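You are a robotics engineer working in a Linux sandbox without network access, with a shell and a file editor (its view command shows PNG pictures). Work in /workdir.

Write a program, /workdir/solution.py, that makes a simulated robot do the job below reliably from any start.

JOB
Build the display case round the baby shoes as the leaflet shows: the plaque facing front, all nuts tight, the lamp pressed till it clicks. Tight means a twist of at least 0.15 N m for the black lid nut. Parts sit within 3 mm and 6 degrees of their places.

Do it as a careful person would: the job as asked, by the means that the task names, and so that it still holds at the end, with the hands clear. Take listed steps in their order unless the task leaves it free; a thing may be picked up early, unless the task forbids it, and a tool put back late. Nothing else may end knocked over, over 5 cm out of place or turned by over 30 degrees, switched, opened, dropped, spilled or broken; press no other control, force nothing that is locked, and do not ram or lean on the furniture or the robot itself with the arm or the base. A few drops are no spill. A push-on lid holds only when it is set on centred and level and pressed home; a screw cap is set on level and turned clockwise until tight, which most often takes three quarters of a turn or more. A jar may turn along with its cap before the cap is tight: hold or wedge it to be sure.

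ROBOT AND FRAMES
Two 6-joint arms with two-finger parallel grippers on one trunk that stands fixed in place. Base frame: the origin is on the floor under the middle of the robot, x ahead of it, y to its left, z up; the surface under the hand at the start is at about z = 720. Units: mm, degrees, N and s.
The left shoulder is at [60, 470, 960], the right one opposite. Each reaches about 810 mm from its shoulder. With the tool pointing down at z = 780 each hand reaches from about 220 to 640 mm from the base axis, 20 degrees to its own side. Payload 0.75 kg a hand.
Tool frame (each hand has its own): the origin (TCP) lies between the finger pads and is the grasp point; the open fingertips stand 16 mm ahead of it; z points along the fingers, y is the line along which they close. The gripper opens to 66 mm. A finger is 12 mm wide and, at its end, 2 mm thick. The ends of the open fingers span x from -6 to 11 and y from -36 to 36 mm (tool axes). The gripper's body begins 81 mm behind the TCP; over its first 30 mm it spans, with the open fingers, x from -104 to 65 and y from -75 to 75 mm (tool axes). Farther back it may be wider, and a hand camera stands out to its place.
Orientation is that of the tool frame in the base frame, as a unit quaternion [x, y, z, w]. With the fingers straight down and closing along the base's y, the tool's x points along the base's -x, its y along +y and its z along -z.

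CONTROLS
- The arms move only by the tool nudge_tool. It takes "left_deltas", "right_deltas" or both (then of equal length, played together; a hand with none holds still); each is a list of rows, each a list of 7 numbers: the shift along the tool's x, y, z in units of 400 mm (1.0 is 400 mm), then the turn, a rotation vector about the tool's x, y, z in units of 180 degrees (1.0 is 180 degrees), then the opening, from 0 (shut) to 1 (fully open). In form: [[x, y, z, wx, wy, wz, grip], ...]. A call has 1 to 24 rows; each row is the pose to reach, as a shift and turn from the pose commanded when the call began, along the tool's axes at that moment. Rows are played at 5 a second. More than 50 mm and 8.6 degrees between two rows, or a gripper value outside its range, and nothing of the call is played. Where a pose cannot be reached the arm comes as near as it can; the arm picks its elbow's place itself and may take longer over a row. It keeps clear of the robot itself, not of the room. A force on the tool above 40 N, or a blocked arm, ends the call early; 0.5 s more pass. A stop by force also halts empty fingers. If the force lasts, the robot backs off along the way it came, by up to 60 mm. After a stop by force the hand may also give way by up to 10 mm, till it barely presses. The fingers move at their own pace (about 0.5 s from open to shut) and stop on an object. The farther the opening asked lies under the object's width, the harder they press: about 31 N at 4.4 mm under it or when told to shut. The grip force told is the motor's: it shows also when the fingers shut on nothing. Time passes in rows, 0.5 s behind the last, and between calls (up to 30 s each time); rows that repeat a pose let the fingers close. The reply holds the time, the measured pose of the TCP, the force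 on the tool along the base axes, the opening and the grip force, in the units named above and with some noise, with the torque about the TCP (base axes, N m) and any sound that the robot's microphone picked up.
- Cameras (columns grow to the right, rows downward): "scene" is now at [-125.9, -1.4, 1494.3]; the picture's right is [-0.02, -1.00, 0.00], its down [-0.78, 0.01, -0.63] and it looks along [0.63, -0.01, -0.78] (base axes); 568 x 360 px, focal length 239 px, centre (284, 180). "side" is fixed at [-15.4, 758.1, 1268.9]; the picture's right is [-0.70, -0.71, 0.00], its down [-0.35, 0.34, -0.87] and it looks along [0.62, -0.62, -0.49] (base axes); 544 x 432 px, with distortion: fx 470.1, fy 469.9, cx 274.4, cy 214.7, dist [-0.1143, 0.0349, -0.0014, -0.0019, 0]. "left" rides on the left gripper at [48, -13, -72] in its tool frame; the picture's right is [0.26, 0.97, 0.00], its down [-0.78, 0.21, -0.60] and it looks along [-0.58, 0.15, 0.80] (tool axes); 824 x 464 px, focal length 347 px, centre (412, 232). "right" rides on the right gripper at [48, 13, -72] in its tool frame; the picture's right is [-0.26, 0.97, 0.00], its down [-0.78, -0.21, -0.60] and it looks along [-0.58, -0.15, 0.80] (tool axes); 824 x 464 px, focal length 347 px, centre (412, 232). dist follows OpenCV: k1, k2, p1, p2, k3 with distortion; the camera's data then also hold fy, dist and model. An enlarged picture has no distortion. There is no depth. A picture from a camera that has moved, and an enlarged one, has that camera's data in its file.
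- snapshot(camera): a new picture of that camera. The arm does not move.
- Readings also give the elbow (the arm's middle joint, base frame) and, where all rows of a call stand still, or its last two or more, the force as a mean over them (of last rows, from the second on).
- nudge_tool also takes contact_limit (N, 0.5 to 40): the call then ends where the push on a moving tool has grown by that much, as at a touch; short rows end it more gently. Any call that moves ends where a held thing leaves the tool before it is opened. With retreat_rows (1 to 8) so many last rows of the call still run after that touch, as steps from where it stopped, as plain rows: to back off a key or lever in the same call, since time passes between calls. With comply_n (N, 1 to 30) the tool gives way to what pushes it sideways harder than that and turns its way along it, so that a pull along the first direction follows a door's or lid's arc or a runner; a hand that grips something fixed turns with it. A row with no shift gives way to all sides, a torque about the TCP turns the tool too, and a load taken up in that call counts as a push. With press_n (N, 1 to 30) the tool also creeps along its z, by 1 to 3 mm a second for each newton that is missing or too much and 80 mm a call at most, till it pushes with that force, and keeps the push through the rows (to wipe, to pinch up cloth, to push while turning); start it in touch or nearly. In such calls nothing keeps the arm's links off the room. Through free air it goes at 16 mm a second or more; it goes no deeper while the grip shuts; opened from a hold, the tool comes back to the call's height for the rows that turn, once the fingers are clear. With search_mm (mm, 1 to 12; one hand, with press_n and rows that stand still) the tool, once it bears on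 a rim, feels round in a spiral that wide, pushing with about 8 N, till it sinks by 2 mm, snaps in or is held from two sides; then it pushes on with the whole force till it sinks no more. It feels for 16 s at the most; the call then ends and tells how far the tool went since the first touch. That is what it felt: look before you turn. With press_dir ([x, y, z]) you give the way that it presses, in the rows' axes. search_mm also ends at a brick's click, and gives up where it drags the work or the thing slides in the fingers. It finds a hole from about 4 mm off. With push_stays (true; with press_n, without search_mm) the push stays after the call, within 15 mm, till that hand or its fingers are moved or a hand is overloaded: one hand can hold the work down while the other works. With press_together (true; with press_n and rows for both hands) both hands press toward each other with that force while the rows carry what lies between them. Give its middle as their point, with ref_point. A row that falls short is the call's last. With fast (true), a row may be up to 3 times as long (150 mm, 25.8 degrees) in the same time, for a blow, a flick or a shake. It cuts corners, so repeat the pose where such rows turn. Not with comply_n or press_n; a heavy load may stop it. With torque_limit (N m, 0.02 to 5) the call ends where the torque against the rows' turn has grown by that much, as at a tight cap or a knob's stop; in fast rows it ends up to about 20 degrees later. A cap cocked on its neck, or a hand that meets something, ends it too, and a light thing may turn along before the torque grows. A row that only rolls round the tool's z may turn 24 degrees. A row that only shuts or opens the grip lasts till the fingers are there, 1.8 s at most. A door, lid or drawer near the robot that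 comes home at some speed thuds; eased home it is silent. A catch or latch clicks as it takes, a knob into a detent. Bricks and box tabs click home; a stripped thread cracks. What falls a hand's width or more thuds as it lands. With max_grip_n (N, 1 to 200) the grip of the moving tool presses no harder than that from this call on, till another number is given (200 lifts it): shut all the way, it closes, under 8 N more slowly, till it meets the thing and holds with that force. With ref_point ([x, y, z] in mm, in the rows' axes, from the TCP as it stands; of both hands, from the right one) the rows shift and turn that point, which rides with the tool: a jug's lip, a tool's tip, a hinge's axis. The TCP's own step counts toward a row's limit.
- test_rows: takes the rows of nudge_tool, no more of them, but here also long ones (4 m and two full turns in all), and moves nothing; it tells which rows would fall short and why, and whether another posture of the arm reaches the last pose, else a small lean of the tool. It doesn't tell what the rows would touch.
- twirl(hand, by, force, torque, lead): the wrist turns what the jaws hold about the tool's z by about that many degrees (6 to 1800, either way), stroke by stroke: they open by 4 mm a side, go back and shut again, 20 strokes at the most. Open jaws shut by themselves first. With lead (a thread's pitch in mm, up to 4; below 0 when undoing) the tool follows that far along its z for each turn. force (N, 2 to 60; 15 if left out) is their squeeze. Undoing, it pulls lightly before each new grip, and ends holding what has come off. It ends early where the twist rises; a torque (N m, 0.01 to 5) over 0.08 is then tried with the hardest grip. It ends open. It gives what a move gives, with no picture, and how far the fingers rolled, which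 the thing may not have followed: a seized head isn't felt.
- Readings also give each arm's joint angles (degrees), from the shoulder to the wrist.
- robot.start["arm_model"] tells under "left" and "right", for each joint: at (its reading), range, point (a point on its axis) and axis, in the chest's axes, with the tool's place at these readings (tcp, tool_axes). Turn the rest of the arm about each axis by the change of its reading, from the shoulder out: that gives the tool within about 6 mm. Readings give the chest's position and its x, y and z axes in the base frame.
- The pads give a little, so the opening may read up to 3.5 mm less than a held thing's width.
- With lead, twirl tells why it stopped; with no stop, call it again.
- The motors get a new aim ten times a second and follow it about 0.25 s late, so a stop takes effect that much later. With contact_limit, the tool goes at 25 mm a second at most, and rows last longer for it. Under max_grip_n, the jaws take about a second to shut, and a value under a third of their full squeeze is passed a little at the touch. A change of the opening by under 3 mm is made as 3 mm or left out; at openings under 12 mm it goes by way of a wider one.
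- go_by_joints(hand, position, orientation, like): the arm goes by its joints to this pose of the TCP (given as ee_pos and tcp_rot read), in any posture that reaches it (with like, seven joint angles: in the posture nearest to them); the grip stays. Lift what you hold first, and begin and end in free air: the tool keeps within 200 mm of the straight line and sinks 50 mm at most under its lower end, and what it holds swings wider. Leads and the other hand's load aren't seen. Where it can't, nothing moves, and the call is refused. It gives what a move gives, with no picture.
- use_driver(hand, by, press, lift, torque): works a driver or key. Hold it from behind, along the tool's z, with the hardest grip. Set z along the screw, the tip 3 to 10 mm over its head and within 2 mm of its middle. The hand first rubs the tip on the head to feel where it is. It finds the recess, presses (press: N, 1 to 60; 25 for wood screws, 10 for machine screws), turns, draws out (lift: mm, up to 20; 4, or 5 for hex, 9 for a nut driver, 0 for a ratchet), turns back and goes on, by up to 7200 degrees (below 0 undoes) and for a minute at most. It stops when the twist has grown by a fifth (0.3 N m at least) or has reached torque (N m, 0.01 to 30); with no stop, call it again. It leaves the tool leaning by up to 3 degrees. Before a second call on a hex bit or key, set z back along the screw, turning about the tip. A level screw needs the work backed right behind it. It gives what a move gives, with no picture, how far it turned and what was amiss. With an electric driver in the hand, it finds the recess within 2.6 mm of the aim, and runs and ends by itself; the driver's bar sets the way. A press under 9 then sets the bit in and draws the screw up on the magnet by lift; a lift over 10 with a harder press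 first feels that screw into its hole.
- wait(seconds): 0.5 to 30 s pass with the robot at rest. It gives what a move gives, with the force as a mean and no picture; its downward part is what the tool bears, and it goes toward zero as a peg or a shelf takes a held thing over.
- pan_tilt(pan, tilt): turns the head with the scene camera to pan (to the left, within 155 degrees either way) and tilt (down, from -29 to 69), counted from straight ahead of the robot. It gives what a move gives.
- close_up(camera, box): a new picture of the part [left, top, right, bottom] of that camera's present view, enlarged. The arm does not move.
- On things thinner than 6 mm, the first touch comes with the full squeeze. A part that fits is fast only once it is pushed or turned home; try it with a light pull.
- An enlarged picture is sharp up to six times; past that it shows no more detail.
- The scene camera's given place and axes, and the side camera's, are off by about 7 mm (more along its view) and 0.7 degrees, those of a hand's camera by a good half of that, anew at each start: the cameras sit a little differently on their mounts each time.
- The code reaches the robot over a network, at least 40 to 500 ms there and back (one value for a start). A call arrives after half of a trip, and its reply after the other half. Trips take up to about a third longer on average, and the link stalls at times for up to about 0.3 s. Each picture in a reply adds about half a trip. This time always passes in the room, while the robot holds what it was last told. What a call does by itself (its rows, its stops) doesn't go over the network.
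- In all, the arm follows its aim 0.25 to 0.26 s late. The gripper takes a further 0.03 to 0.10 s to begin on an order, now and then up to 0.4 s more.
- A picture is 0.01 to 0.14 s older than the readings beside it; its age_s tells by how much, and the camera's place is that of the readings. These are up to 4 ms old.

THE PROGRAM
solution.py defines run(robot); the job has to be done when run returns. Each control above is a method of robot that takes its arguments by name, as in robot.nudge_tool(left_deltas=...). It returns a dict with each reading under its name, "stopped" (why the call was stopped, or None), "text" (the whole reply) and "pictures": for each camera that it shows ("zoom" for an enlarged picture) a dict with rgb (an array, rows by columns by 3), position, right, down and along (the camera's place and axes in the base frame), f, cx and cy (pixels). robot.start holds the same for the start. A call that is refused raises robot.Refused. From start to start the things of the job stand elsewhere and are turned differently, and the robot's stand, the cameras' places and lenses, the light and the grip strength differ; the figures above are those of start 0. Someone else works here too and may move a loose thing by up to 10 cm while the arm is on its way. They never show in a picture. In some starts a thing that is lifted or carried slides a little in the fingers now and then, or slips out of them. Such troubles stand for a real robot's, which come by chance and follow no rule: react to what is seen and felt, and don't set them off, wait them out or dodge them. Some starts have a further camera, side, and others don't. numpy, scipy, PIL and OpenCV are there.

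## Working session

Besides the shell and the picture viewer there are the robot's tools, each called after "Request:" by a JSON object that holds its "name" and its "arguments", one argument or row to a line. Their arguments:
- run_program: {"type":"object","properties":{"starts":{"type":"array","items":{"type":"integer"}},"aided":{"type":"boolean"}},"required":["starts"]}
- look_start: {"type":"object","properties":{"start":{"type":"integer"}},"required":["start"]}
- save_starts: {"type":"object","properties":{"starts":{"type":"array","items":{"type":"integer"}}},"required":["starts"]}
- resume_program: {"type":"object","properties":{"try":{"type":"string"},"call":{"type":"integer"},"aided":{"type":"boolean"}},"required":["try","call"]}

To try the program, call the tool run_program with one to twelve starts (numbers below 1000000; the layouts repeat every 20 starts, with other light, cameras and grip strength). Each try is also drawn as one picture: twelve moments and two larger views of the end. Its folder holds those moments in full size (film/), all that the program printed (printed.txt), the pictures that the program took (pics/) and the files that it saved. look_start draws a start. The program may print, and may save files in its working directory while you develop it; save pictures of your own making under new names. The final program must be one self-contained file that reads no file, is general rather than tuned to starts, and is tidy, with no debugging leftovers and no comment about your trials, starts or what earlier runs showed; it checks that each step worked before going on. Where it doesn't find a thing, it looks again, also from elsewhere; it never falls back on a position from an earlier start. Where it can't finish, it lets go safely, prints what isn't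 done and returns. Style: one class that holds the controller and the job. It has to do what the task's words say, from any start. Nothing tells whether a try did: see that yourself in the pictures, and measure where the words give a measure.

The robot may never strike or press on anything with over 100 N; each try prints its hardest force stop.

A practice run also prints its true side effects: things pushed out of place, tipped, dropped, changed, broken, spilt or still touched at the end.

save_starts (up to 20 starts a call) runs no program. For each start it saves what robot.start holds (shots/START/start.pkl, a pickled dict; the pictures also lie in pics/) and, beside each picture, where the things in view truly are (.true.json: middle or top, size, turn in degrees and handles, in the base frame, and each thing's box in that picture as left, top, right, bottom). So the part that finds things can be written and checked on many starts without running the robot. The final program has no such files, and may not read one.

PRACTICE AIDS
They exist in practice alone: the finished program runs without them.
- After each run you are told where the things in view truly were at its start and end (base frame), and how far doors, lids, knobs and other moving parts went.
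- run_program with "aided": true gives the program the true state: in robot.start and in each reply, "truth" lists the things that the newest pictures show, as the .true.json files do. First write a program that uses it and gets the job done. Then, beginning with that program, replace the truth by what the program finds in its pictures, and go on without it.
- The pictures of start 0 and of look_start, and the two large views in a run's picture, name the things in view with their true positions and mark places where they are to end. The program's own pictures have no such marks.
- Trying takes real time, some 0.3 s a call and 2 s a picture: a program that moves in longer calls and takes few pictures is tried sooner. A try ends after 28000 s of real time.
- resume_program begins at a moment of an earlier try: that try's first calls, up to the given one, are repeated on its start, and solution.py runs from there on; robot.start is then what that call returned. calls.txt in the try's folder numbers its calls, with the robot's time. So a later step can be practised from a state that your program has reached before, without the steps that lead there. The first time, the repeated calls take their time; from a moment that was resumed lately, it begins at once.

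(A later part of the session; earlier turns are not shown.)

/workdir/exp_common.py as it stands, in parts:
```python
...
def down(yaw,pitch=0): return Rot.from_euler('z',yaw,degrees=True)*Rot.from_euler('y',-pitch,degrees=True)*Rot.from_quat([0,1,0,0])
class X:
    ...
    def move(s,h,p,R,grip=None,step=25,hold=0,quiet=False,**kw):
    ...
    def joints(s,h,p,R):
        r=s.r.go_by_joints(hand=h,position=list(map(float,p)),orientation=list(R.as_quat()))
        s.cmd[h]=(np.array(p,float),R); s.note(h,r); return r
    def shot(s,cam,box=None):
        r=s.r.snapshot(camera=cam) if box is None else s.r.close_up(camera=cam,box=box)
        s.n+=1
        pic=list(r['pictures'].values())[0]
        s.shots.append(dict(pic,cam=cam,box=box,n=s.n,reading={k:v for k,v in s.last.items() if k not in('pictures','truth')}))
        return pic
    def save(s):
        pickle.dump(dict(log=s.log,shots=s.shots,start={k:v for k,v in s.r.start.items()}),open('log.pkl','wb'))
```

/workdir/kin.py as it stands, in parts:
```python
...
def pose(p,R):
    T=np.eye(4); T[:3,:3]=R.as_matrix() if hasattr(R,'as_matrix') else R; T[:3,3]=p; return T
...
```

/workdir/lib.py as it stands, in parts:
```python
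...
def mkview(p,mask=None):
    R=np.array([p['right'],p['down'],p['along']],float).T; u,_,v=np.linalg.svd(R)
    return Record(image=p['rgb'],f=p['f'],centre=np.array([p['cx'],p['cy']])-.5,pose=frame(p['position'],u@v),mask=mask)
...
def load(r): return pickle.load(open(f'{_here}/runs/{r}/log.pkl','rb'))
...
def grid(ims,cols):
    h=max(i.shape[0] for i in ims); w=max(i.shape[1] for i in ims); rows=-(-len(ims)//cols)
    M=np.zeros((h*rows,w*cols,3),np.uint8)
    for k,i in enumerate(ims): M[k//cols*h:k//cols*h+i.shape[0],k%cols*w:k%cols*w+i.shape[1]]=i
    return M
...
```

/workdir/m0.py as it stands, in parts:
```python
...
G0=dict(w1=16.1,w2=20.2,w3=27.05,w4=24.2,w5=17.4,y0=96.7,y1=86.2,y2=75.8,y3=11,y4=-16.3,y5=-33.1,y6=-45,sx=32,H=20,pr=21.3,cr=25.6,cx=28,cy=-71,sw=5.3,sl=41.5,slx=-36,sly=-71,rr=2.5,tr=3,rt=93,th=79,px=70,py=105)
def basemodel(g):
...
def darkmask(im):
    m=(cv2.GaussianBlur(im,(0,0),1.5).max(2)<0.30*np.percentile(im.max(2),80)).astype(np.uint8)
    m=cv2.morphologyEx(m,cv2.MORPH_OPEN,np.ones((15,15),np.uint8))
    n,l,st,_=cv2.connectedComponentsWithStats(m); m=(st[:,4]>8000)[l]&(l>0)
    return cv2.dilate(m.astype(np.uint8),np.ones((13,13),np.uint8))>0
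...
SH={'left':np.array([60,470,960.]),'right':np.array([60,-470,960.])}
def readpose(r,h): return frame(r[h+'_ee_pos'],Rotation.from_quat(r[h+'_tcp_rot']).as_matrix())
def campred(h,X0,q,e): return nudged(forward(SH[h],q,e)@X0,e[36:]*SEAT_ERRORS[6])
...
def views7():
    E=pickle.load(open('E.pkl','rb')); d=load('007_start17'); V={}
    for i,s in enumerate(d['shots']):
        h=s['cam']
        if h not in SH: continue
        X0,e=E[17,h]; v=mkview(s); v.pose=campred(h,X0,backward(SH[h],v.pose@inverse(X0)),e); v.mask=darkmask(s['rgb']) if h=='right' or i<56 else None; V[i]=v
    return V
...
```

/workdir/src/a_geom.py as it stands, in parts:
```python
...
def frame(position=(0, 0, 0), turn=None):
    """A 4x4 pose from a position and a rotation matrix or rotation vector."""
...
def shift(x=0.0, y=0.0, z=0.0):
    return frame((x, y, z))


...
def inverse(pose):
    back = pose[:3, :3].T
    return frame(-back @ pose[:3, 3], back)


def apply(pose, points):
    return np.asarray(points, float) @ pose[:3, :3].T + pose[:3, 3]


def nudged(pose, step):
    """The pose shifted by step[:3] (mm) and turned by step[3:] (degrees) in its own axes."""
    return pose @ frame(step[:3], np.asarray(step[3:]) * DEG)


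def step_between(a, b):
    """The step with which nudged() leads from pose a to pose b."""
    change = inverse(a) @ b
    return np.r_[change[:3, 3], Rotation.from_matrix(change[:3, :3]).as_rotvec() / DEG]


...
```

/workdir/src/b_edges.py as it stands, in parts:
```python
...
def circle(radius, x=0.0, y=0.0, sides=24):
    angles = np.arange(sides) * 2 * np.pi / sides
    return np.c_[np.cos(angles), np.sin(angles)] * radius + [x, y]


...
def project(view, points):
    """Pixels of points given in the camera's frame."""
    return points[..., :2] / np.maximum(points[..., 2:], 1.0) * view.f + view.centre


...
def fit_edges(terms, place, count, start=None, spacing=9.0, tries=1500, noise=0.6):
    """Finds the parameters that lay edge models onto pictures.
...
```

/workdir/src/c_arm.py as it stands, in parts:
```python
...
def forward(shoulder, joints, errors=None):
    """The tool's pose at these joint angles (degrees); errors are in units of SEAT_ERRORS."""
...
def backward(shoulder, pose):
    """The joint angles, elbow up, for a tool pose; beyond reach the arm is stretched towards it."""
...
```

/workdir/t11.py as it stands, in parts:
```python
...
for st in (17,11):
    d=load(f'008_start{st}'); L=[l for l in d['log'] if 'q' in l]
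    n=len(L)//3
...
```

View /tmp/a.png

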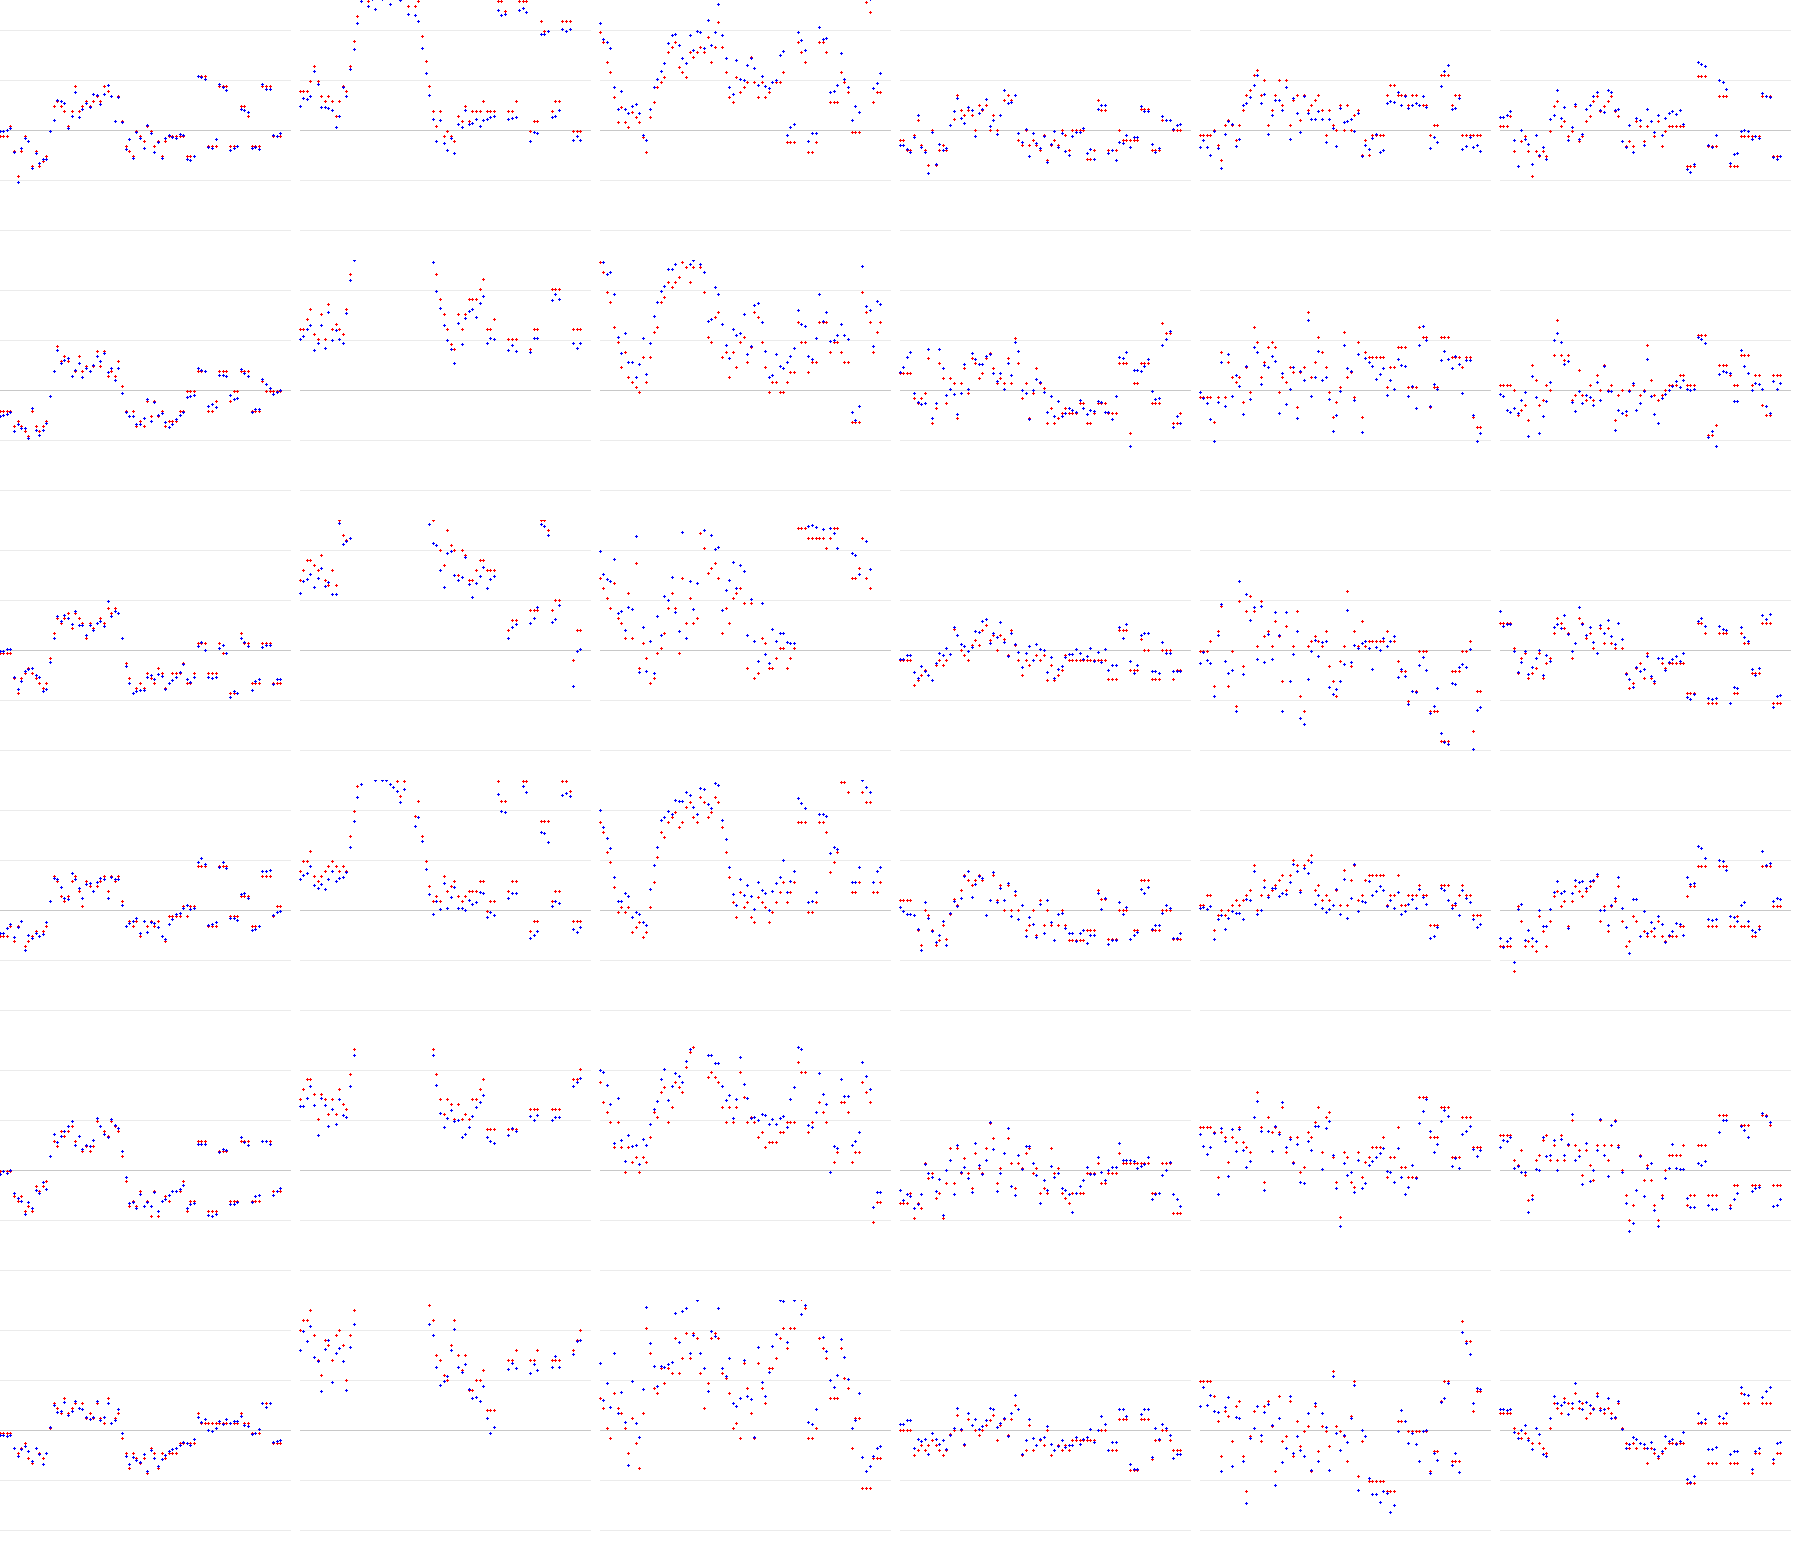

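```bash
cd /workdir && cat > t12.py <<'E'
from m0 import *
d=load('008_start17'); L=[l for l in d['log'] if 'q' in l]; n=len(L)//3
B=L[n:2*n]; h=B[0]['hand']
print(d['shots'][0]['right'].tolist())
m0=None
for l in B[:62]:
    m=backward(SH[h],readpose(l,h)); 
    if m0 is None: m0=l['q']
    print(l['tag'][0],l['time_s'],round(l['q'][0]-m0[0],2),m-m0,np.array(l[h+'_ee_pos'])-l['cmd'][0],l[h+'_force'])
E
python3 t12.py
```

```text
[-0.2568, 0.9665, -0.0]
c 115.2 0.0 [-0.27  0.5   1.35  0.18 -0.03 -0.05] [ -5.5   1.3 -15.2] [-6.6, 5.5, -0.9]
c 118.8 0.0 [-0.26  0.54  1.28  0.23 -0.08 -0.06] [ -5.    1.2 -14.9] [-5.5, 4.1, 0.1]
c 124.4 0.0 [-0.24  0.61  1.15  0.32 -0.14 -0.21] [ -4.3   1.1 -14.7] [-4.9, 3.1, -0.8]
c 132.0 0.0 [-0.22  0.65  1.17  0.38 -0.3  -0.22] [ -3.8   1.1 -15. ] [-2.1, 1.5, 0.8]
s 132.7 0.25 [-0.16  0.64  1.21  0.22 -0.26  0.07] [ -4.74  -2.28 -10.25] [-1.6, -0.9, 1.5]
s 133.5 0.5 [0.16 0.96 1.02 0.37 0.38 0.26] [-4.03 -2.1  -8.63] [-0.5, 0.6, 0.8]
s 134.3 0.75 [0.37 1.4  1.11 0.61 1.03 0.64] [ -4.87  -1.95 -10.34] [-2.6, 2.4, 0.8]
s 135.1 1.0 [0.61 1.41 1.56 0.87 0.84 0.97] [-4.44 -2.43 -8.29] [1.5, -2.3, 2.4]
s 135.9 1.25 [0.77 2.03 1.53 1.65 1.6  0.79] [ -4.67  -1.63 -11.07] [-4.4, 3.7, 0.0]
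s 136.7 1.5 [1.32 2.   1.77 1.21 1.44 1.63] [-2.74 -1.37 -7.38] [0.3, -0.7, 1.7]
s 137.5 1.75 [1.35 2.34 1.88 1.62 1.9  1.67] [-4.05 -2.84 -7.72] [1.1, -0.7, 2.7]
s 138.2 2.0 [1.55 2.5  2.26 2.41 2.04 1.56] [-3.61 -2.13 -7.2 ] [0.1, -1.5, 2.4]
s 139.0 2.25 [1.85 2.71 2.77 2.47 2.   1.99] [-3.81 -1.95 -8.11] [-0.9, 0.5, 1.4]
s 139.8 2.5 [2.17 3.26 2.65 2.45 2.73 2.38] [-3.96 -1.6  -9.75] [-3.2, 1.7, 1.0]
s 140.8 2.25 [2.18 3.34 2.71 2.26 2.16 2.33] [ -2.71   1.15 -14.91] [0.6, -1.3, 0.5]
s 141.6 2.0 [2.18 3.31 2.74 1.95 2.43 2.49] [ -3.41   5.17 -20.  ] [-3.9, 4.2, -1.0]
s 142.4 1.75 [2.14 3.3  2.62 1.51 2.12 2.31] [ -2.75   6.96 -23.62] [-4.1, 3.1, -1.5]
s 143.2 1.5 [1.77 3.32 2.49 1.46 1.55 1.97] [ -2.94   6.03 -26.98] [1.4, -0.9, -1.5]
s 144.0 1.25 [1.54 3.31 2.28 1.5  1.49 1.51] [ -2.87   7.37 -30.27] [-0.6, 1.8, -3.6]
s 144.7 1.0 [1.32 3.2  2.21 1.   1.23 1.29] [ -3.54   7.47 -33.09] [-0.3, -0.2, -2.6]
s 145.5 0.75 [0.88 2.8  1.96 1.12 1.08 0.63] [ -4.07   6.55 -31.74] [0.2, 0.1, -2.7]
s 146.3 0.5 [0.69 2.5  1.76 0.81 0.78 0.29] [ -3.53   6.8  -31.53] [2.6, -1.4, -2.5]
s 147.1 0.25 [0.52 2.03 1.69 0.51 0.02 0.23] [ -2.14   6.52 -29.55] [4.6, -4.7, -1.6]
s 147.9 0.0 [ 0.13  2.08  1.32  0.26  0.17 -0.14] [ -3.6   5.8 -33. ] [1.5, -1.7, -1.1]
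s 148.7 -0.25 [-0.03  1.88  1.22  0.08 -0.39 -0.3 ] [ -2.4    6.35 -34.18] [0.5, -0.6, -2.7]
s 149.5 -0.5 [-0.31  1.49  0.76 -0.15 -0.49 -0.58] [ -1.95   5.66 -31.39] [3.7, -2.6, -1.3]
s 150.3 -0.75 [-0.51  1.24  0.56 -0.58 -0.53 -0.9 ] [ -2.24   6.14 -32.33] [2.7, -2.5, -1.6]
s 151.2 -1.0 [-0.66  0.83  0.5  -0.91 -1.29 -0.92] [ -0.88   6.09 -31.1 ] [4.1, -3.9, -1.7]
s 152.0 -1.25 [-0.97  0.82  0.01 -1.09 -1.07 -1.35] [ -1.26   5.99 -33.1 ] [0.5, -0.5, -2.3]
s 152.8 -1.5 [-1.14  0.66 -0.32 -1.49 -1.41 -1.27] [ -0.29   5.86 -33.42] [1.4, -1.1, -3.0]
s 153.6 -1.75 [-1.57  0.54 -1.06 -1.48 -1.05 -1.76] [ -0.96   4.59 -32.68] [2.2, -1.2, -3.4]
s 154.4 -2.0 [-1.78  0.07 -1.3  -1.86 -2.06 -2.02] [  0.81   3.08 -28.86] [6.3, -7.0, -0.3]
s 155.2 -2.25 [-2.16 -0.18 -1.22 -1.78 -2.13 -2.66] [ -0.55   3.53 -31.66] [4.5, -3.2, -1.2]
s 156.0 -2.5 [-2.29 -0.21 -1.54 -2.12 -2.11 -2.71] [  0.13   4.54 -34.4 ] [1.0, -0.5, -3.4]
s 156.8 -2.25 [-2.28 -0.29 -1.6  -2.26 -2.15 -2.48] [ -1.35   0.73 -27.66] [4.1, -2.5, -1.1]
s 157.6 -2.0 [-2.22 -0.15 -1.56 -2.04 -1.88 -2.21] [ -2.59  -1.22 -24.76] [7.4, -7.1, 0.5]
s 158.3 -1.75 [-2.02 -0.21 -1.43 -2.05 -1.84 -1.77] [ -2.76  -2.61 -19.88] [5.7, -4.9, 0.9]
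s 159.1 -1.5 [-1.77 -0.23 -0.89 -1.5  -1.91 -1.43] [ -2.49  -1.94 -18.12] [2.2, -1.4, 0.4]
s 159.9 -1.25 [-1.6  -0.26 -0.71 -1.14 -1.51 -1.46] [ -3.16  -2.21 -14.7 ] [2.8, -2.4, 0.5]
s 160.7 -1.0 [-1.34 -0.18 -0.44 -0.93 -1.02 -1.13] [ -3.78  -1.61 -13.4 ] [1.8, -2.0, 0.9]
s 161.5 -0.75 [-1.04 -0.11  0.   -0.78 -0.31 -0.77] [ -5.04   0.04 -13.63] [-6.9, 6.4, -1.3]
s 162.3 -0.5 [-0.59 -0.   -0.14 -0.72 -0.28 -0.19] [-2.45  0.06 -8.69] [0.7, -1.8, 2.5]
s 163.1 -0.25 [-0.57  0.15  0.19 -0.31 -0.07 -0.31] [-4.   -1.45 -8.08] [0.8, -1.5, 3.0]
s 163.8 0.0 [-0.12  0.27  0.85 -0.26 -0.1  -0.25] [-3.5  0.3 -8.9] [1.8, -2.0, 2.3]
s 164.6 0.25 [-0.01  0.91  1.12  0.14  0.6  -0.09] [ -5.44   0.52 -14.25] [-7.8, 5.5, -0.8]
s 165.4 0.5 [0.26 0.96 1.17 0.23 0.07 0.41] [-3.33 -1.7  -9.13] [1.5, -1.4, 2.3]
s 166.2 0.75 [0.43 1.47 1.13 0.52 1.07 0.71] [ -4.77  -1.45 -11.34] [-3.2, 2.9, 0.0]
s 167.0 1.0 [0.63 1.79 1.13 0.81 1.28 1.  ] [ -4.24  -2.43 -10.19] [-1.6, 0.6, 1.7]
c 168.6 1.0 [0.66 1.81 1.15 0.8  1.23 1.03] [ -4.04  -2.23 -10.49] [-2.6, 1.7, 2.0]
c 172.2 1.0 [0.71 1.73 1.35 0.77 1.11 1.08] [ -4.04  -1.63 -10.79] [-2.8, 1.0, 0.2]
c 177.7 1.0 [0.74 1.86 1.24 0.89 1.16 1.03] [ -3.44  -1.23 -11.59] [-2.9, 1.6, 0.4]
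c 185.3 1.0 [0.77 1.93 1.21 0.81 1.21 1.09] [ -3.44  -1.03 -12.29] [-1.1, 0.3, 0.3]
j 186.5 3.0 [2.93 3.46 3.28 2.76 2.95 3.  ] [-2.18 -0.16 -6.85] [-0.3, 0.0, 2.4]
j 187.6 3.0 [2.93 3.51 3.33 2.79 3.09 3.  ] [-2.68  0.44 -7.95] [-0.9, 0.6, 1.3]
j 189.2 3.0 [2.95 3.51 3.42 2.79 3.01 3.01] [-2.68  0.64 -8.35] [-1.3, 0.4, 1.0]
j 190.3 1.0 [1.22 3.37 1.79 0.89 1.31 1.52] [ -3.34   5.57 -32.39] [0.2, 0.3, -3.0]
j 191.4 1.0 [1.19 3.32 1.66 0.88 1.25 1.5 ] [ -2.94   4.77 -30.79] [0.6, 0.7, -3.4]
j 193.0 1.0 [1.18 3.28 1.63 0.77 1.24 1.47] [ -3.04   4.37 -30.19] [1.0, 0.5, -2.6]
j 194.2 3.0 [2.83 3.4  3.34 2.78 2.94 2.53] [-2.88 -0.86 -6.55] [0.1, -0.7, 1.1]
j 195.2 3.0 [2.86 3.44 3.3  2.71 3.03 2.59] [-2.98 -0.66 -6.95] [0.8, -1.5, 2.7]
j 196.8 3.0 [2.83 3.39 3.51 2.93 2.82 2.44] [-2.98 -0.36 -7.35] [0.8, -1.1, 1.6]
j 197.8 1.5 [1.64 3.34 2.46 1.83 1.95 1.66] [ -3.94   6.43 -27.48] [2.3, -2.2, -3.2]
```

```bash
cd /workdir && cat kin.py exp_common.py > solution.py && cat >> solution.py <<'E'
def run(robot):
    x=X(robot); D=np.pi/180; h='right'
    def go(p,R,tag,hold=0,shot=False,**kw):
        x.move(h,p,R,hold=hold,quiet=True,grip=.4,**kw); x.log[-1].update(tag=tag)
        if shot: x.shot(h)
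    p=np.array([400,-30,930.]); R=down(30,10)
    x.joints(h,p,R)
    for k in range(10): go(p,R,'zero',shot=True)
    for k in range(16): p=p-[0,0,1.]; go(p,R,'down1',shot=True)
    for k in range(10): p=p-[0,0,1.]; go(p,R,'hold5',hold=5)
    for k in range(10): p=p-[0,0,2.]; go(p,R,'slow',step=.2)
    for k in range(12): p=p+[.5,0,0]; go(p,R,'x')
    for k in range(12): p=p+[0,.5,0]; go(p,R,'y')
    for k in range(12): R=Rot.from_euler('z',.2,degrees=True)*R; go(p,R,'yaw')
    for k in range(12): p=p+[0,.02,0]; go(p,R,'tiny')
    x.save()
E
```

```text
(no output)
```

Request:
{"name": "run_program", "arguments": {
  "starts": [17]
}}

```text
start 17: the program ran to its end; ended at 109 s after 121 calls; force stops 0; side effects: none; picture: runs/009_start17/film.png
truly, at the start (base frame, mm): baby shoe middle [353.0, -235.0, 754.0], turned -90.0 degrees; baby shoe middle [275.0, -235.0, 754.0], turned -90.0 degrees; cedar cube middle [468.0, -130.0, 742.0], turned -86.0 degrees; brass plaque middle [348.0, -365.0, 746.0], turned -90.0 degrees; grooved corner post middle [495.0, 90.0, 771.0], turned -90.0 degrees; grooved corner post middle [495.0, 30.0, 771.0], turned -90.0 degrees; grooved corner post middle [495.0, -30.0, 771.0], turned -90.0 degrees; grooved corner post middle [495.0, -90.0, 771.0], turned -90.0 degrees; green back panel middle [518.0, -270.0, 768.0], turned -90.0 degrees; long clear pane middle [483.0, -270.0, 768.0], turned -90.0 degrees; short clear pane middle [448.0, -270.0, 768.0], turned -90.0 degrees; short clear pane middle [413.0, -270.0, 768.0], turned -90.0 degrees; clear case lid middle [428.0, 280.0, 751.0], turned -90.0 degrees; black lid nut middle [278.0, 392.0, 736.0], turned -90.0 degrees; black lid nut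 middle [278.0, 339.0, 736.0], turned -90.0 degrees; black lid nut middle [278.0, 286.0, 736.0], turned -90.0 degrees
truly, at the end (base frame, mm): baby shoe middle [353.0, -235.0, 754.0], turned -90.0 degrees; baby shoe middle [275.0, -235.0, 754.0], turned -90.0 degrees; cedar cube middle [468.0, -130.0, 742.0], turned -86.0 degrees; brass plaque middle [348.0, -365.0, 746.0], turned -90.0 degrees; grooved corner post middle [495.0, 90.0, 771.0], turned -90.0 degrees; grooved corner post middle [495.0, 30.0, 771.0], turned -90.0 degrees; grooved corner post middle [495.0, -30.0, 771.0], turned -90.0 degrees; grooved corner post middle [495.0, -90.0, 771.0], turned -90.0 degrees; green back panel middle [518.0, -270.0, 768.0], turned -90.0 degrees; long clear pane middle [483.0, -270.0, 768.0], turned -90.0 degrees; short clear pane middle [448.0, -270.0, 768.0], turned -90.0 degrees; short clear pane middle [413.0, -270.0, 768.0], turned -90.0 degrees; clear case lid middle [428.0, 280.0, 751.0], turned -90.0 degrees; black lid nut middle [278.0, 392.0, 736.0], turned -90.0 degrees; black lid nut middle [278.0, 339.0, 736.0], turned -90.0 degrees; black lid nut middle [278.0, 286.0, 736.0], turned -90.0 degrees
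right [400. -30. 930.] err [ -1.9  -5.8 -10.6] [-1.21  1.38 -0.65] F [-4.5, -6.5, -0.7] t 1.2 None [53.4, 37.1, 0.0, 61.8, -3.8, 73.8, 24.8]
```

```bash
cd /workdir && cat > t12.py <<'E'
from m0 import *
d=load('009_start17'); L=[l for l in d['log'] if 'tag' in l]; h='right'
X0,e=pickle.load(open('E.pkl','rb'))[17,h]; M=basemodel(G0); vis=[]
for s in d['shots']:
    v=mkview(s,darkmask(s['rgb'])); C=campred(h,X0,backward(SH[h],v.pose@inverse(X0)),e); B=shift(350,0,750)
    pl=lambda x:[inverse(nudged(C@shift(z=150),x*[3,3,3,1,1,1])@shift(z=-150))@B]
    r=fit_edges([Record(view=v,model=M,boxes=[],faint=4)],pl,6); Cv=B@inverse(pl(r.x)[0])
    vis.append(step_between(C@inverse(X0),Cv@inverse(X0)))
for k,l in enumerate(L):
    T=readpose(l,h); er=Rotation.from_matrix(T[:3,:3]@l['cmd'][1].T).as_rotvec()/DEG
    print(l['tag'],T[:3,3]-l['cmd'][0],er,vis[k] if k<len(vis) else l[h+'_force'])
E
python3 t12.py
```

```text
zero [ -0.4  -5.  -10.4] [-1.13  1.04 -0.52] [-0.39  1.02 -0.82  0.25  0.11  0.07]
zero [ -0.4  -4.8 -10.3] [-1.13  1.04 -0.52] [-0.12  0.86 -0.68  0.21  0.02  0.05]
zero [ -0.4  -4.7 -10.3] [-1.13  1.04 -0.52] [-0.45  0.94 -0.65  0.21  0.12  0.05]
zero [ -0.4  -4.6 -10.3] [-1.13  1.04 -0.52] [-0.23  0.87 -0.76  0.21  0.06  0.05]
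zero [ -0.4  -4.5 -10.3] [-1.13  1.04 -0.52] [-0.54  1.06 -0.85  0.24  0.15  0.06]
zero [ -0.4  -4.3 -10.3] [-1.13  1.04 -0.52] [-0.47  1.14 -0.75  0.26  0.13  0.08]
zero [ -0.4  -4.2 -10.3] [-1.13  1.04 -0.52] [-0.35  1.   -0.72  0.23  0.1   0.07]
zero [ -0.4  -4.1 -10.3] [-1.13  1.04 -0.52] [-0.13  0.72 -0.46  0.21  0.06  0.07]
zero [ -0.4  -4.  -10.3] [-1.13  1.04 -0.52] [-0.02  0.59 -0.41  0.15  0.02  0.06]
zero [ -0.4  -4.  -10.3] [-1.13  1.04 -0.52] [-0.39  0.91 -0.55  0.25  0.14  0.08]
down1 [-0.4 -3.9 -9.4] [-1.13  1.04 -0.52] [-0.24  0.76 -0.45  0.22  0.1   0.06]
down1 [-0.2 -3.4 -8.4] [-1.    0.95 -0.4 ] [ 0.16  0.3  -0.51  0.12 -0.06  0.07]
down1 [-0.2 -3.3 -7.9] [-1.    0.95 -0.4 ] [-0.28  0.6  -0.59  0.19  0.07  0.06]
down1 [ 0.3 -2.3 -6.8] [-0.82  0.77 -0.51] [ 0.18  0.79 -0.28  0.2   0.01  0.08]
down1 [ 0.3 -2.6 -7.5] [-0.83  0.76 -0.4 ] [ 0.33  0.55 -0.4   0.11  0.    0.04]
down1 [ 0.  -2.9 -8.6] [-0.83  0.76 -0.4 ] [ 0.08  0.66 -0.45  0.19 -0.03  0.08]
down1 [-0.1 -3.  -7.9] [-0.83  0.76 -0.4 ] [-0.12  0.67 -0.49  0.21  0.02  0.06]
down1 [-0.3 -3.  -8.6] [-0.97  0.84 -0.4 ] [ 0.09  0.75 -0.51  0.19  0.02  0.09]
down1 [-0.4 -3.  -7.7] [-0.97  0.84 -0.4 ] [ 0.14  0.61 -0.38  0.16 -0.02  0.08]
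down1 [-0.2 -2.7 -6.9] [-0.83  0.76 -0.4 ] [ 0.09  0.76 -0.53  0.19  0.01  0.09]
down1 [ 0.  -2.6 -7.2] [-0.73  0.78 -0.25] [ 0.03  0.85 -0.5   0.22  0.01  0.06]
down1 [-0.3 -2.9 -8.8] [-0.98  0.84 -0.29] [-0.01  0.87 -0.32  0.26  0.04  0.09]
down1 [-0.6 -3.  -8.7] [-0.84  0.76 -0.29] [-0.11  0.85 -0.34  0.26 -0.    0.08]
down1 [-0.5 -3.  -8.2] [-0.84  0.76 -0.29] [-0.14  0.91 -0.34  0.26  0.02  0.08]
down1 [ 0.1 -2.5 -7.8] [-0.7   0.67 -0.25] [-0.03  0.56 -0.39  0.21 -0.01  0.06]
down1 [ 0.  -2.6 -7.1] [-0.84  0.76 -0.29] [-0.15  0.74 -0.44  0.27  0.03  0.07]
hold5 [-0.3 -2.4 -6.6] [-0.7   0.67 -0.25] [0.8, 0.1, 2.2]
hold5 [-0.5 -2.5 -6. ] [-0.85  0.75 -0.15] [-0.2, -0.7, 1.9]
hold5 [-0.8 -2.6 -7.8] [-0.85  0.75 -0.15] [0.2, 1.2, 1.2]
hold5 [-1.2 -3.  -8.2] [-0.85  0.75 -0.15] [1.3, 1.1, 1.6]
hold5 [-1.6 -3.6 -9.5] [-1.    0.83 -0.04] [-2.2, -2.0, 0.4]
hold5 [-1.7 -3.6 -8.7] [-1.03  0.94 -0.04] [-1.0, -1.5, 1.2]
hold5 [-1.6 -3.3 -8.6] [-1.03  0.94 -0.04] [-2.3, -3.4, 1.1]
hold5 [-1.3 -2.6 -7.8] [-0.86  0.75 -0.04] [1.2, 0.7, 2.8]
hold5 [-1.4 -2.7 -7.3] [-0.86  0.75 -0.04] [1.5, 0.8, 3.1]
hold5 [-1.3 -2.5 -7.4] [-0.74  0.78 -0.14] [0.5, 0.6, 2.8]
slow [-1.8 -3.2 -8.4] [-1.03  0.94 -0.04] [-0.4, -2.6, 1.6]
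slow [-1.9 -3.  -9.1] [-1.03  0.94 -0.04] [-2.1, -2.6, 0.9]
slow [-1.4 -2.5 -8.7] [-0.86  0.75 -0.04] [0.4, 1.9, 1.2]
slow [-1.4 -2.3 -8.3] [-0.86  0.75 -0.04] [0.1, -0.2, 1.5]
slow [-1.5 -2.6 -9.2] [-1.04  0.93  0.07] [-1.9, -2.5, 1.0]
slow [-1.5 -2.3 -7.9] [-0.86  0.75 -0.04] [1.2, 0.2, 1.8]
slow [-1.6 -2.4 -7.3] [-0.86  0.75 -0.04] [1.4, 0.9, 2.8]
slow [-1.2 -1.7 -6.2] [-0.75  0.77 -0.03] [-0.5, -0.4, 1.5]
slow [-0.8 -1.3 -6.8] [-0.73  0.66  0.08] [-0.4, -1.1, 2.7]
slow [-1.1 -1.9 -6.9] [-0.72  0.66 -0.03] [0.0, 0.4, 2.2]
x [-1.8 -2.1 -8.8] [-0.89  0.86 -0.03] [-1.6, -2.8, 1.0]
x [-2.5 -2.3 -9.3] [-0.89  0.86 -0.03] [-2.1, -2.6, 0.6]
x [-3.  -2.3 -9.4] [-0.89  0.86 -0.03] [-1.7, -2.1, 1.3]
x [-3.5 -2.4 -9.5] [-0.89  0.86 -0.03] [-3.1, -3.9, 1.2]
x [ -4.3  -3.  -11.1] [-1.28  0.99 -0.06] [-5.2, -5.9, 1.4]
x [ -4.8  -3.  -11.1] [-1.28  0.99 -0.06] [-5.0, -5.8, 0.7]
x [ -5.2  -3.  -11. ] [-1.28  0.99 -0.06] [-4.4, -6.0, -0.7]
x [ -5.6  -2.9 -11. ] [-1.28  0.99 -0.06] [-3.4, -4.2, 0.6]
x [ -6.   -2.9 -11. ] [-1.28  0.99 -0.06] [-3.7, -5.3, 0.1]
x [ -6.1  -2.4 -12. ] [-1.28  0.99 -0.06] [-5.4, -6.6, 0.4]
x [ -6.5  -2.4 -11.9] [-1.28  0.99 -0.06] [-5.1, -6.2, -0.2]
x [ -6.5  -2.5 -11.6] [-1.29  0.98  0.05] [-3.7, -4.3, -0.3]
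y [ -6.   -2.9 -11.4] [-1.28  0.99 -0.06] [-5.1, -6.4, 0.5]
y [ -5.8  -3.1 -11.5] [-1.28  0.99 -0.06] [-4.9, -6.1, -0.2]
y [ -5.5  -3.3 -11.4] [-1.28  0.99 -0.06] [-5.7, -6.3, -0.7]
y [ -5.3  -3.6 -11.2] [-1.28  0.99 -0.06] [-5.6, -7.0, -0.4]
y [ -5.2  -3.8 -12.1] [-1.31  1.1  -0.05] [-5.3, -5.6, 0.4]
y [ -4.3  -3.6 -12.5] [-1.31  1.1  -0.05] [-4.9, -6.6, -0.6]
y [ -4.2  -3.9 -12.5] [-1.28  0.99 -0.06] [-3.9, -5.9, 0.3]
y [ -3.8  -3.7 -12.3] [-1.28  0.99 -0.06] [-5.2, -6.8, -0.1]
y [ -3.7  -4.1 -12.3] [-1.28  0.99 -0.06] [-2.4, -3.3, 0.5]
y [ -3.7  -4.6 -11.9] [-1.28  0.99 -0.06] [-4.6, -6.2, 0.7]
y [ -3.4  -5.  -11.6] [-1.28  0.99 -0.06] [-2.2, -5.4, -0.4]
y [ -3.4  -5.4 -11.6] [-1.28  0.99 -0.06] [-2.5, -5.0, -0.4]
yaw [ -3.6  -5.6 -11.6] [-1.42  1.07 -0.26] [-4.6, -5.5, 0.1]
yaw [ -3.1  -4.6 -11.6] [-1.03  0.93 -0.44] [-1.9, -1.4, 0.4]
yaw [ -3.1  -4.6 -11.6] [-1.03  0.93 -0.64] [-1.7, -1.5, 1.0]
yaw [ -2.9  -4.2 -11.6] [-1.17  0.76 -0.16] [-0.7, -0.3, 0.6]
yaw [ -3.   -4.4 -11.7] [-1.16  0.76 -0.47] [-2.9, -3.6, -0.2]
yaw [ -3.   -4.3 -11.7] [-1.16  0.76 -0.67] [-2.5, -3.9, 0.4]
yaw [ -3.3  -4.6 -11.7] [-1.19  0.87 -0.87] [-4.2, -6.7, 0.4]
yaw [ -3.2  -4.5 -11.7] [-1.36  0.8  -0.36] [-3.8, -5.3, 0.4]
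yaw [ -3.2  -4.4 -11.7] [-1.36  0.8  -0.56] [-3.2, -4.9, 0.4]
yaw [ -2.9  -3.3 -12.3] [-1.13  0.6  -0.02] [2.4, 3.4, 0.2]
yaw [ -4.3  -4.8 -12.7] [-1.47  0.99 -0.37] [-4.8, -4.7, -0.6]
yaw [ -3.7  -3.2 -12.5] [-1.11  0.85 -0.19] [1.3, 2.8, 0.8]
tiny [ -3.6   -3.12 -12.5 ] [-1.11  0.84 -0.08] [1.2, 2.2, 0.8]
tiny [ -3.6   -3.24 -12.6 ] [-1.11  0.84 -0.08] [1.2, 1.0, 0.1]
tiny [ -3.6   -3.26 -12.7 ] [-1.11  0.84 -0.08] [0.7, 2.1, 0.5]
tiny [ -3.7   -3.38 -12.7 ] [-1.11  0.84 -0.08] [2.0, 1.6, 1.2]
tiny [ -3.7  -3.4 -12.8] [-1.11  0.84 -0.08] [1.3, 0.8, 0.4]
tiny [ -3.7   -3.42 -12.8 ] [-1.11  0.84 -0.08] [1.4, 1.6, 1.5]
tiny [ -3.7   -3.54 -12.9 ] [-1.11  0.84 -0.08] [0.7, 1.4, 0.3]
tiny [ -3.7   -3.56 -12.9 ] [-1.11  0.84 -0.08] [-0.1, -0.6, -0.2]
tiny [ -3.7   -3.58 -12.9 ] [-1.11  0.84 -0.08] [0.7, -1.1, -0.3]
tiny [ -3.7  -3.6 -13. ] [-1.15  0.95 -0.08] [-0.7, 0.0, -0.3]
tiny [ -3.6   -3.72 -13.  ] [-1.15  0.95 -0.08] [-0.6, 0.1, 0.0]
tiny [ -3.6   -3.74 -13.  ] [-1.15  0.95 -0.08] [-1.0, -0.3, -0.4]
```

```bash
cd /workdir && cat > t13.py <<'E'
from m0 import *
def jac(h,q):
    T=forward(SH[h],q); J=np.zeros((6,6))
    for j in range(6):
        T2=forward(SH[h],q+np.eye(6)[j]*.01); J[:3,j]=(T2[:3,3]-T[:3,3])/1000/(.01*DEG); J[3:,j]=Rotation.from_matrix(T2[:3,:3]@T[:3,:3].T).as_rotvec()/(.01*DEG)
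    return J
ims=[]
sets=[]
for st in (17,11):
    d=load(f'008_start{st}'); L=[l for l in d['log'] if 'q' in l]; n=len(L)//3
    sets+=[L[b*n:(b+1)*n] for b in range(3)][:3 if st==17 else 1]
sets.append([l for l in load('009_start17')['log'] if 'tag' in l])
for B in sets:
    h=B[0]['hand']; im=np.full((300,1800,3),255,np.uint8); E=[];TT=[]
    for l in B:
        a=backward(SH[h],frame(*l['cmd'])); q=backward(SH[h],readpose(l,h)); tau=jac(h,q).T@np.r_[l[h+'_force'],l[h+'_torque']]
        E.append(q-a);TT.append(tau)
    E=np.array(E);TT=np.array(TT)
    for j in range(6):
        sc=120/np.abs(TT[:,j]).max()
        cv2.line(im,(j*300,150),(j*300+290,150),(200,200,200)); cv2.putText(im,'%.2f'%np.abs(TT[:,j]).max(),(j*300,20),0,.5,0)
        for k in range(len(E)): cv2.circle(im,(int(j*300+150+(E[k,j]-E[:,j].mean())*100),int(150-TT[k,j]*sc)),2,(255*k//len(E),0,255-255*k//len(E)),-1)
    print(np.array([np.polyfit(E[:,j]*DEG,TT[:,j],1)[0] for j in range(6)]),np.array([np.corrcoef(E[:,j],TT[:,j])[0,1] for j in range(6)]),E.mean(0))
    ims.append(im)
save('/tmp/a.png',cv2.resize(np.vstack(ims),None,fx=.7,fy=.7,interpolation=cv2.INTER_AREA))
E
python3 t13.py
```

```text
[34.24 68.63 53.57 33.49  3.98  9.45] [0.62 0.92 0.54 0.58 0.06 0.64] [ 0.03  0.56  0.59 -0.03  0.09  0.05]
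[26.43 83.53 49.81  9.94 53.02  6.51] [0.31 0.86 0.32 0.39 0.37 0.39] [-0.06  1.2   0.68  0.03  0.09 -0.01]
[31.36 27.41  8.14 21.61 44.75  8.6 ] [0.44 0.35 0.06 0.38 0.22 0.76] [-0.09  1.14  0.76 -0.04 -0.15 -0.04]
[28.1  85.7  87.19 32.23 19.06  9.46] [0.52 0.91 0.84 0.63 0.22 0.61] [ 0.03  0.54  0.59 -0.06  0.08  0.02]
[ 25.2  -50.76  70.71 -10.21  19.49   5.79] [ 0.27 -0.11  0.45 -0.18  0.13  0.59] [-0.02  0.65  0.67  0.06  0.07  0.17]
```

View /tmp/a.png

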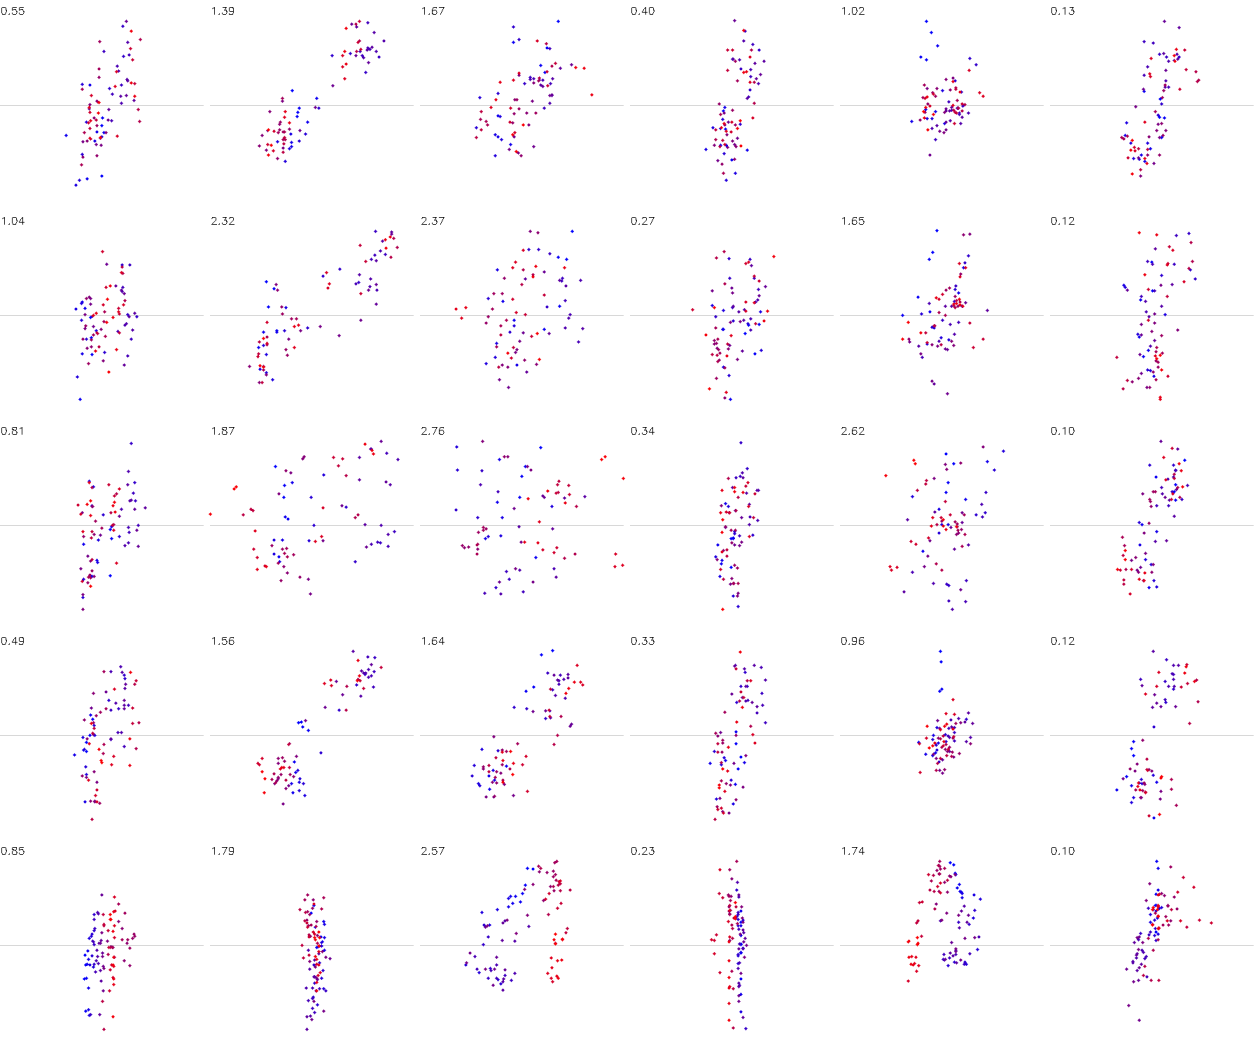

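```bash
cd /workdir
cat >> lib.py <<'E'
def rectify(v,o,ex,ey,w,h,s,step=10):
    u,t=np.meshgrid((np.arange(int(w*s))-w*s/2)/s,(np.arange(int(h*s))-h*s/2)/s)
    P=np.array(o,float)+u[...,None]*np.array(ex)+t[...,None]*np.array(ey)
    out=cv2.remap(v.image,project(v,apply(inverse(v.pose),P)).astype(np.float32),None,cv2.INTER_CUBIC)
    if step:
        for g in range(-int(w/2//step),int(w/2//step)+1):
            for k in range(-int(h/2//step),int(h/2//step)+1):
                cv2.circle(out,(int(w*s/2+g*step*s),int(h*s/2+k*step*s)),1,(0,255,255) if g and k else (255,0,0),-1)
                if g==0 and k%2==0: cv2.putText(out,str(k*step),(2,int(h*s/2+k*step*s)+4),0,.4,(255,0,255))
            if g%2==0: cv2.putText(out,str(g*step),(int(w*s/2+g*step*s)-10,12),0,.4,(255,0,255))
    return out
E
cat > v2.py <<'E'
from m0 import *
V=views7()
ims=[rectify(V[i],(353,-235,737),(0,-1,0),(-1,0,0),150,70,4) for i in (18,20,22,26)]
ims+=[rectify(V[i],(275,-235,737),(0,-1,0),(-1,0,0),150,70,4) for i in (18,20,22,26)]
ims+=[rectify(V[i],(353,-235,768),(0,-1,0),(-1,0,0),150,70,4) for i in (20,22)]
ims+=[rectify(V[i],(353-19,-235,750),(0,-1,0),(0,0,-1),150,70,4) for i in (24,34)]
save('/tmp/a.png',grid(ims,2))
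for i in range(16,28,2): print(i,V[i].pose[:3,3])
E
python3 v2.py
```

```text
16 [ 257.5  -222.81  968.74]
18 [ 271.35 -279.53  973.76]
20 [ 333.01 -299.63  972.93]
22 [ 303.82 -179.29  967.05]
24 [ 181.3  -299.54  924.39]
26 [ 292.74 -387.41  923.5 ]
```

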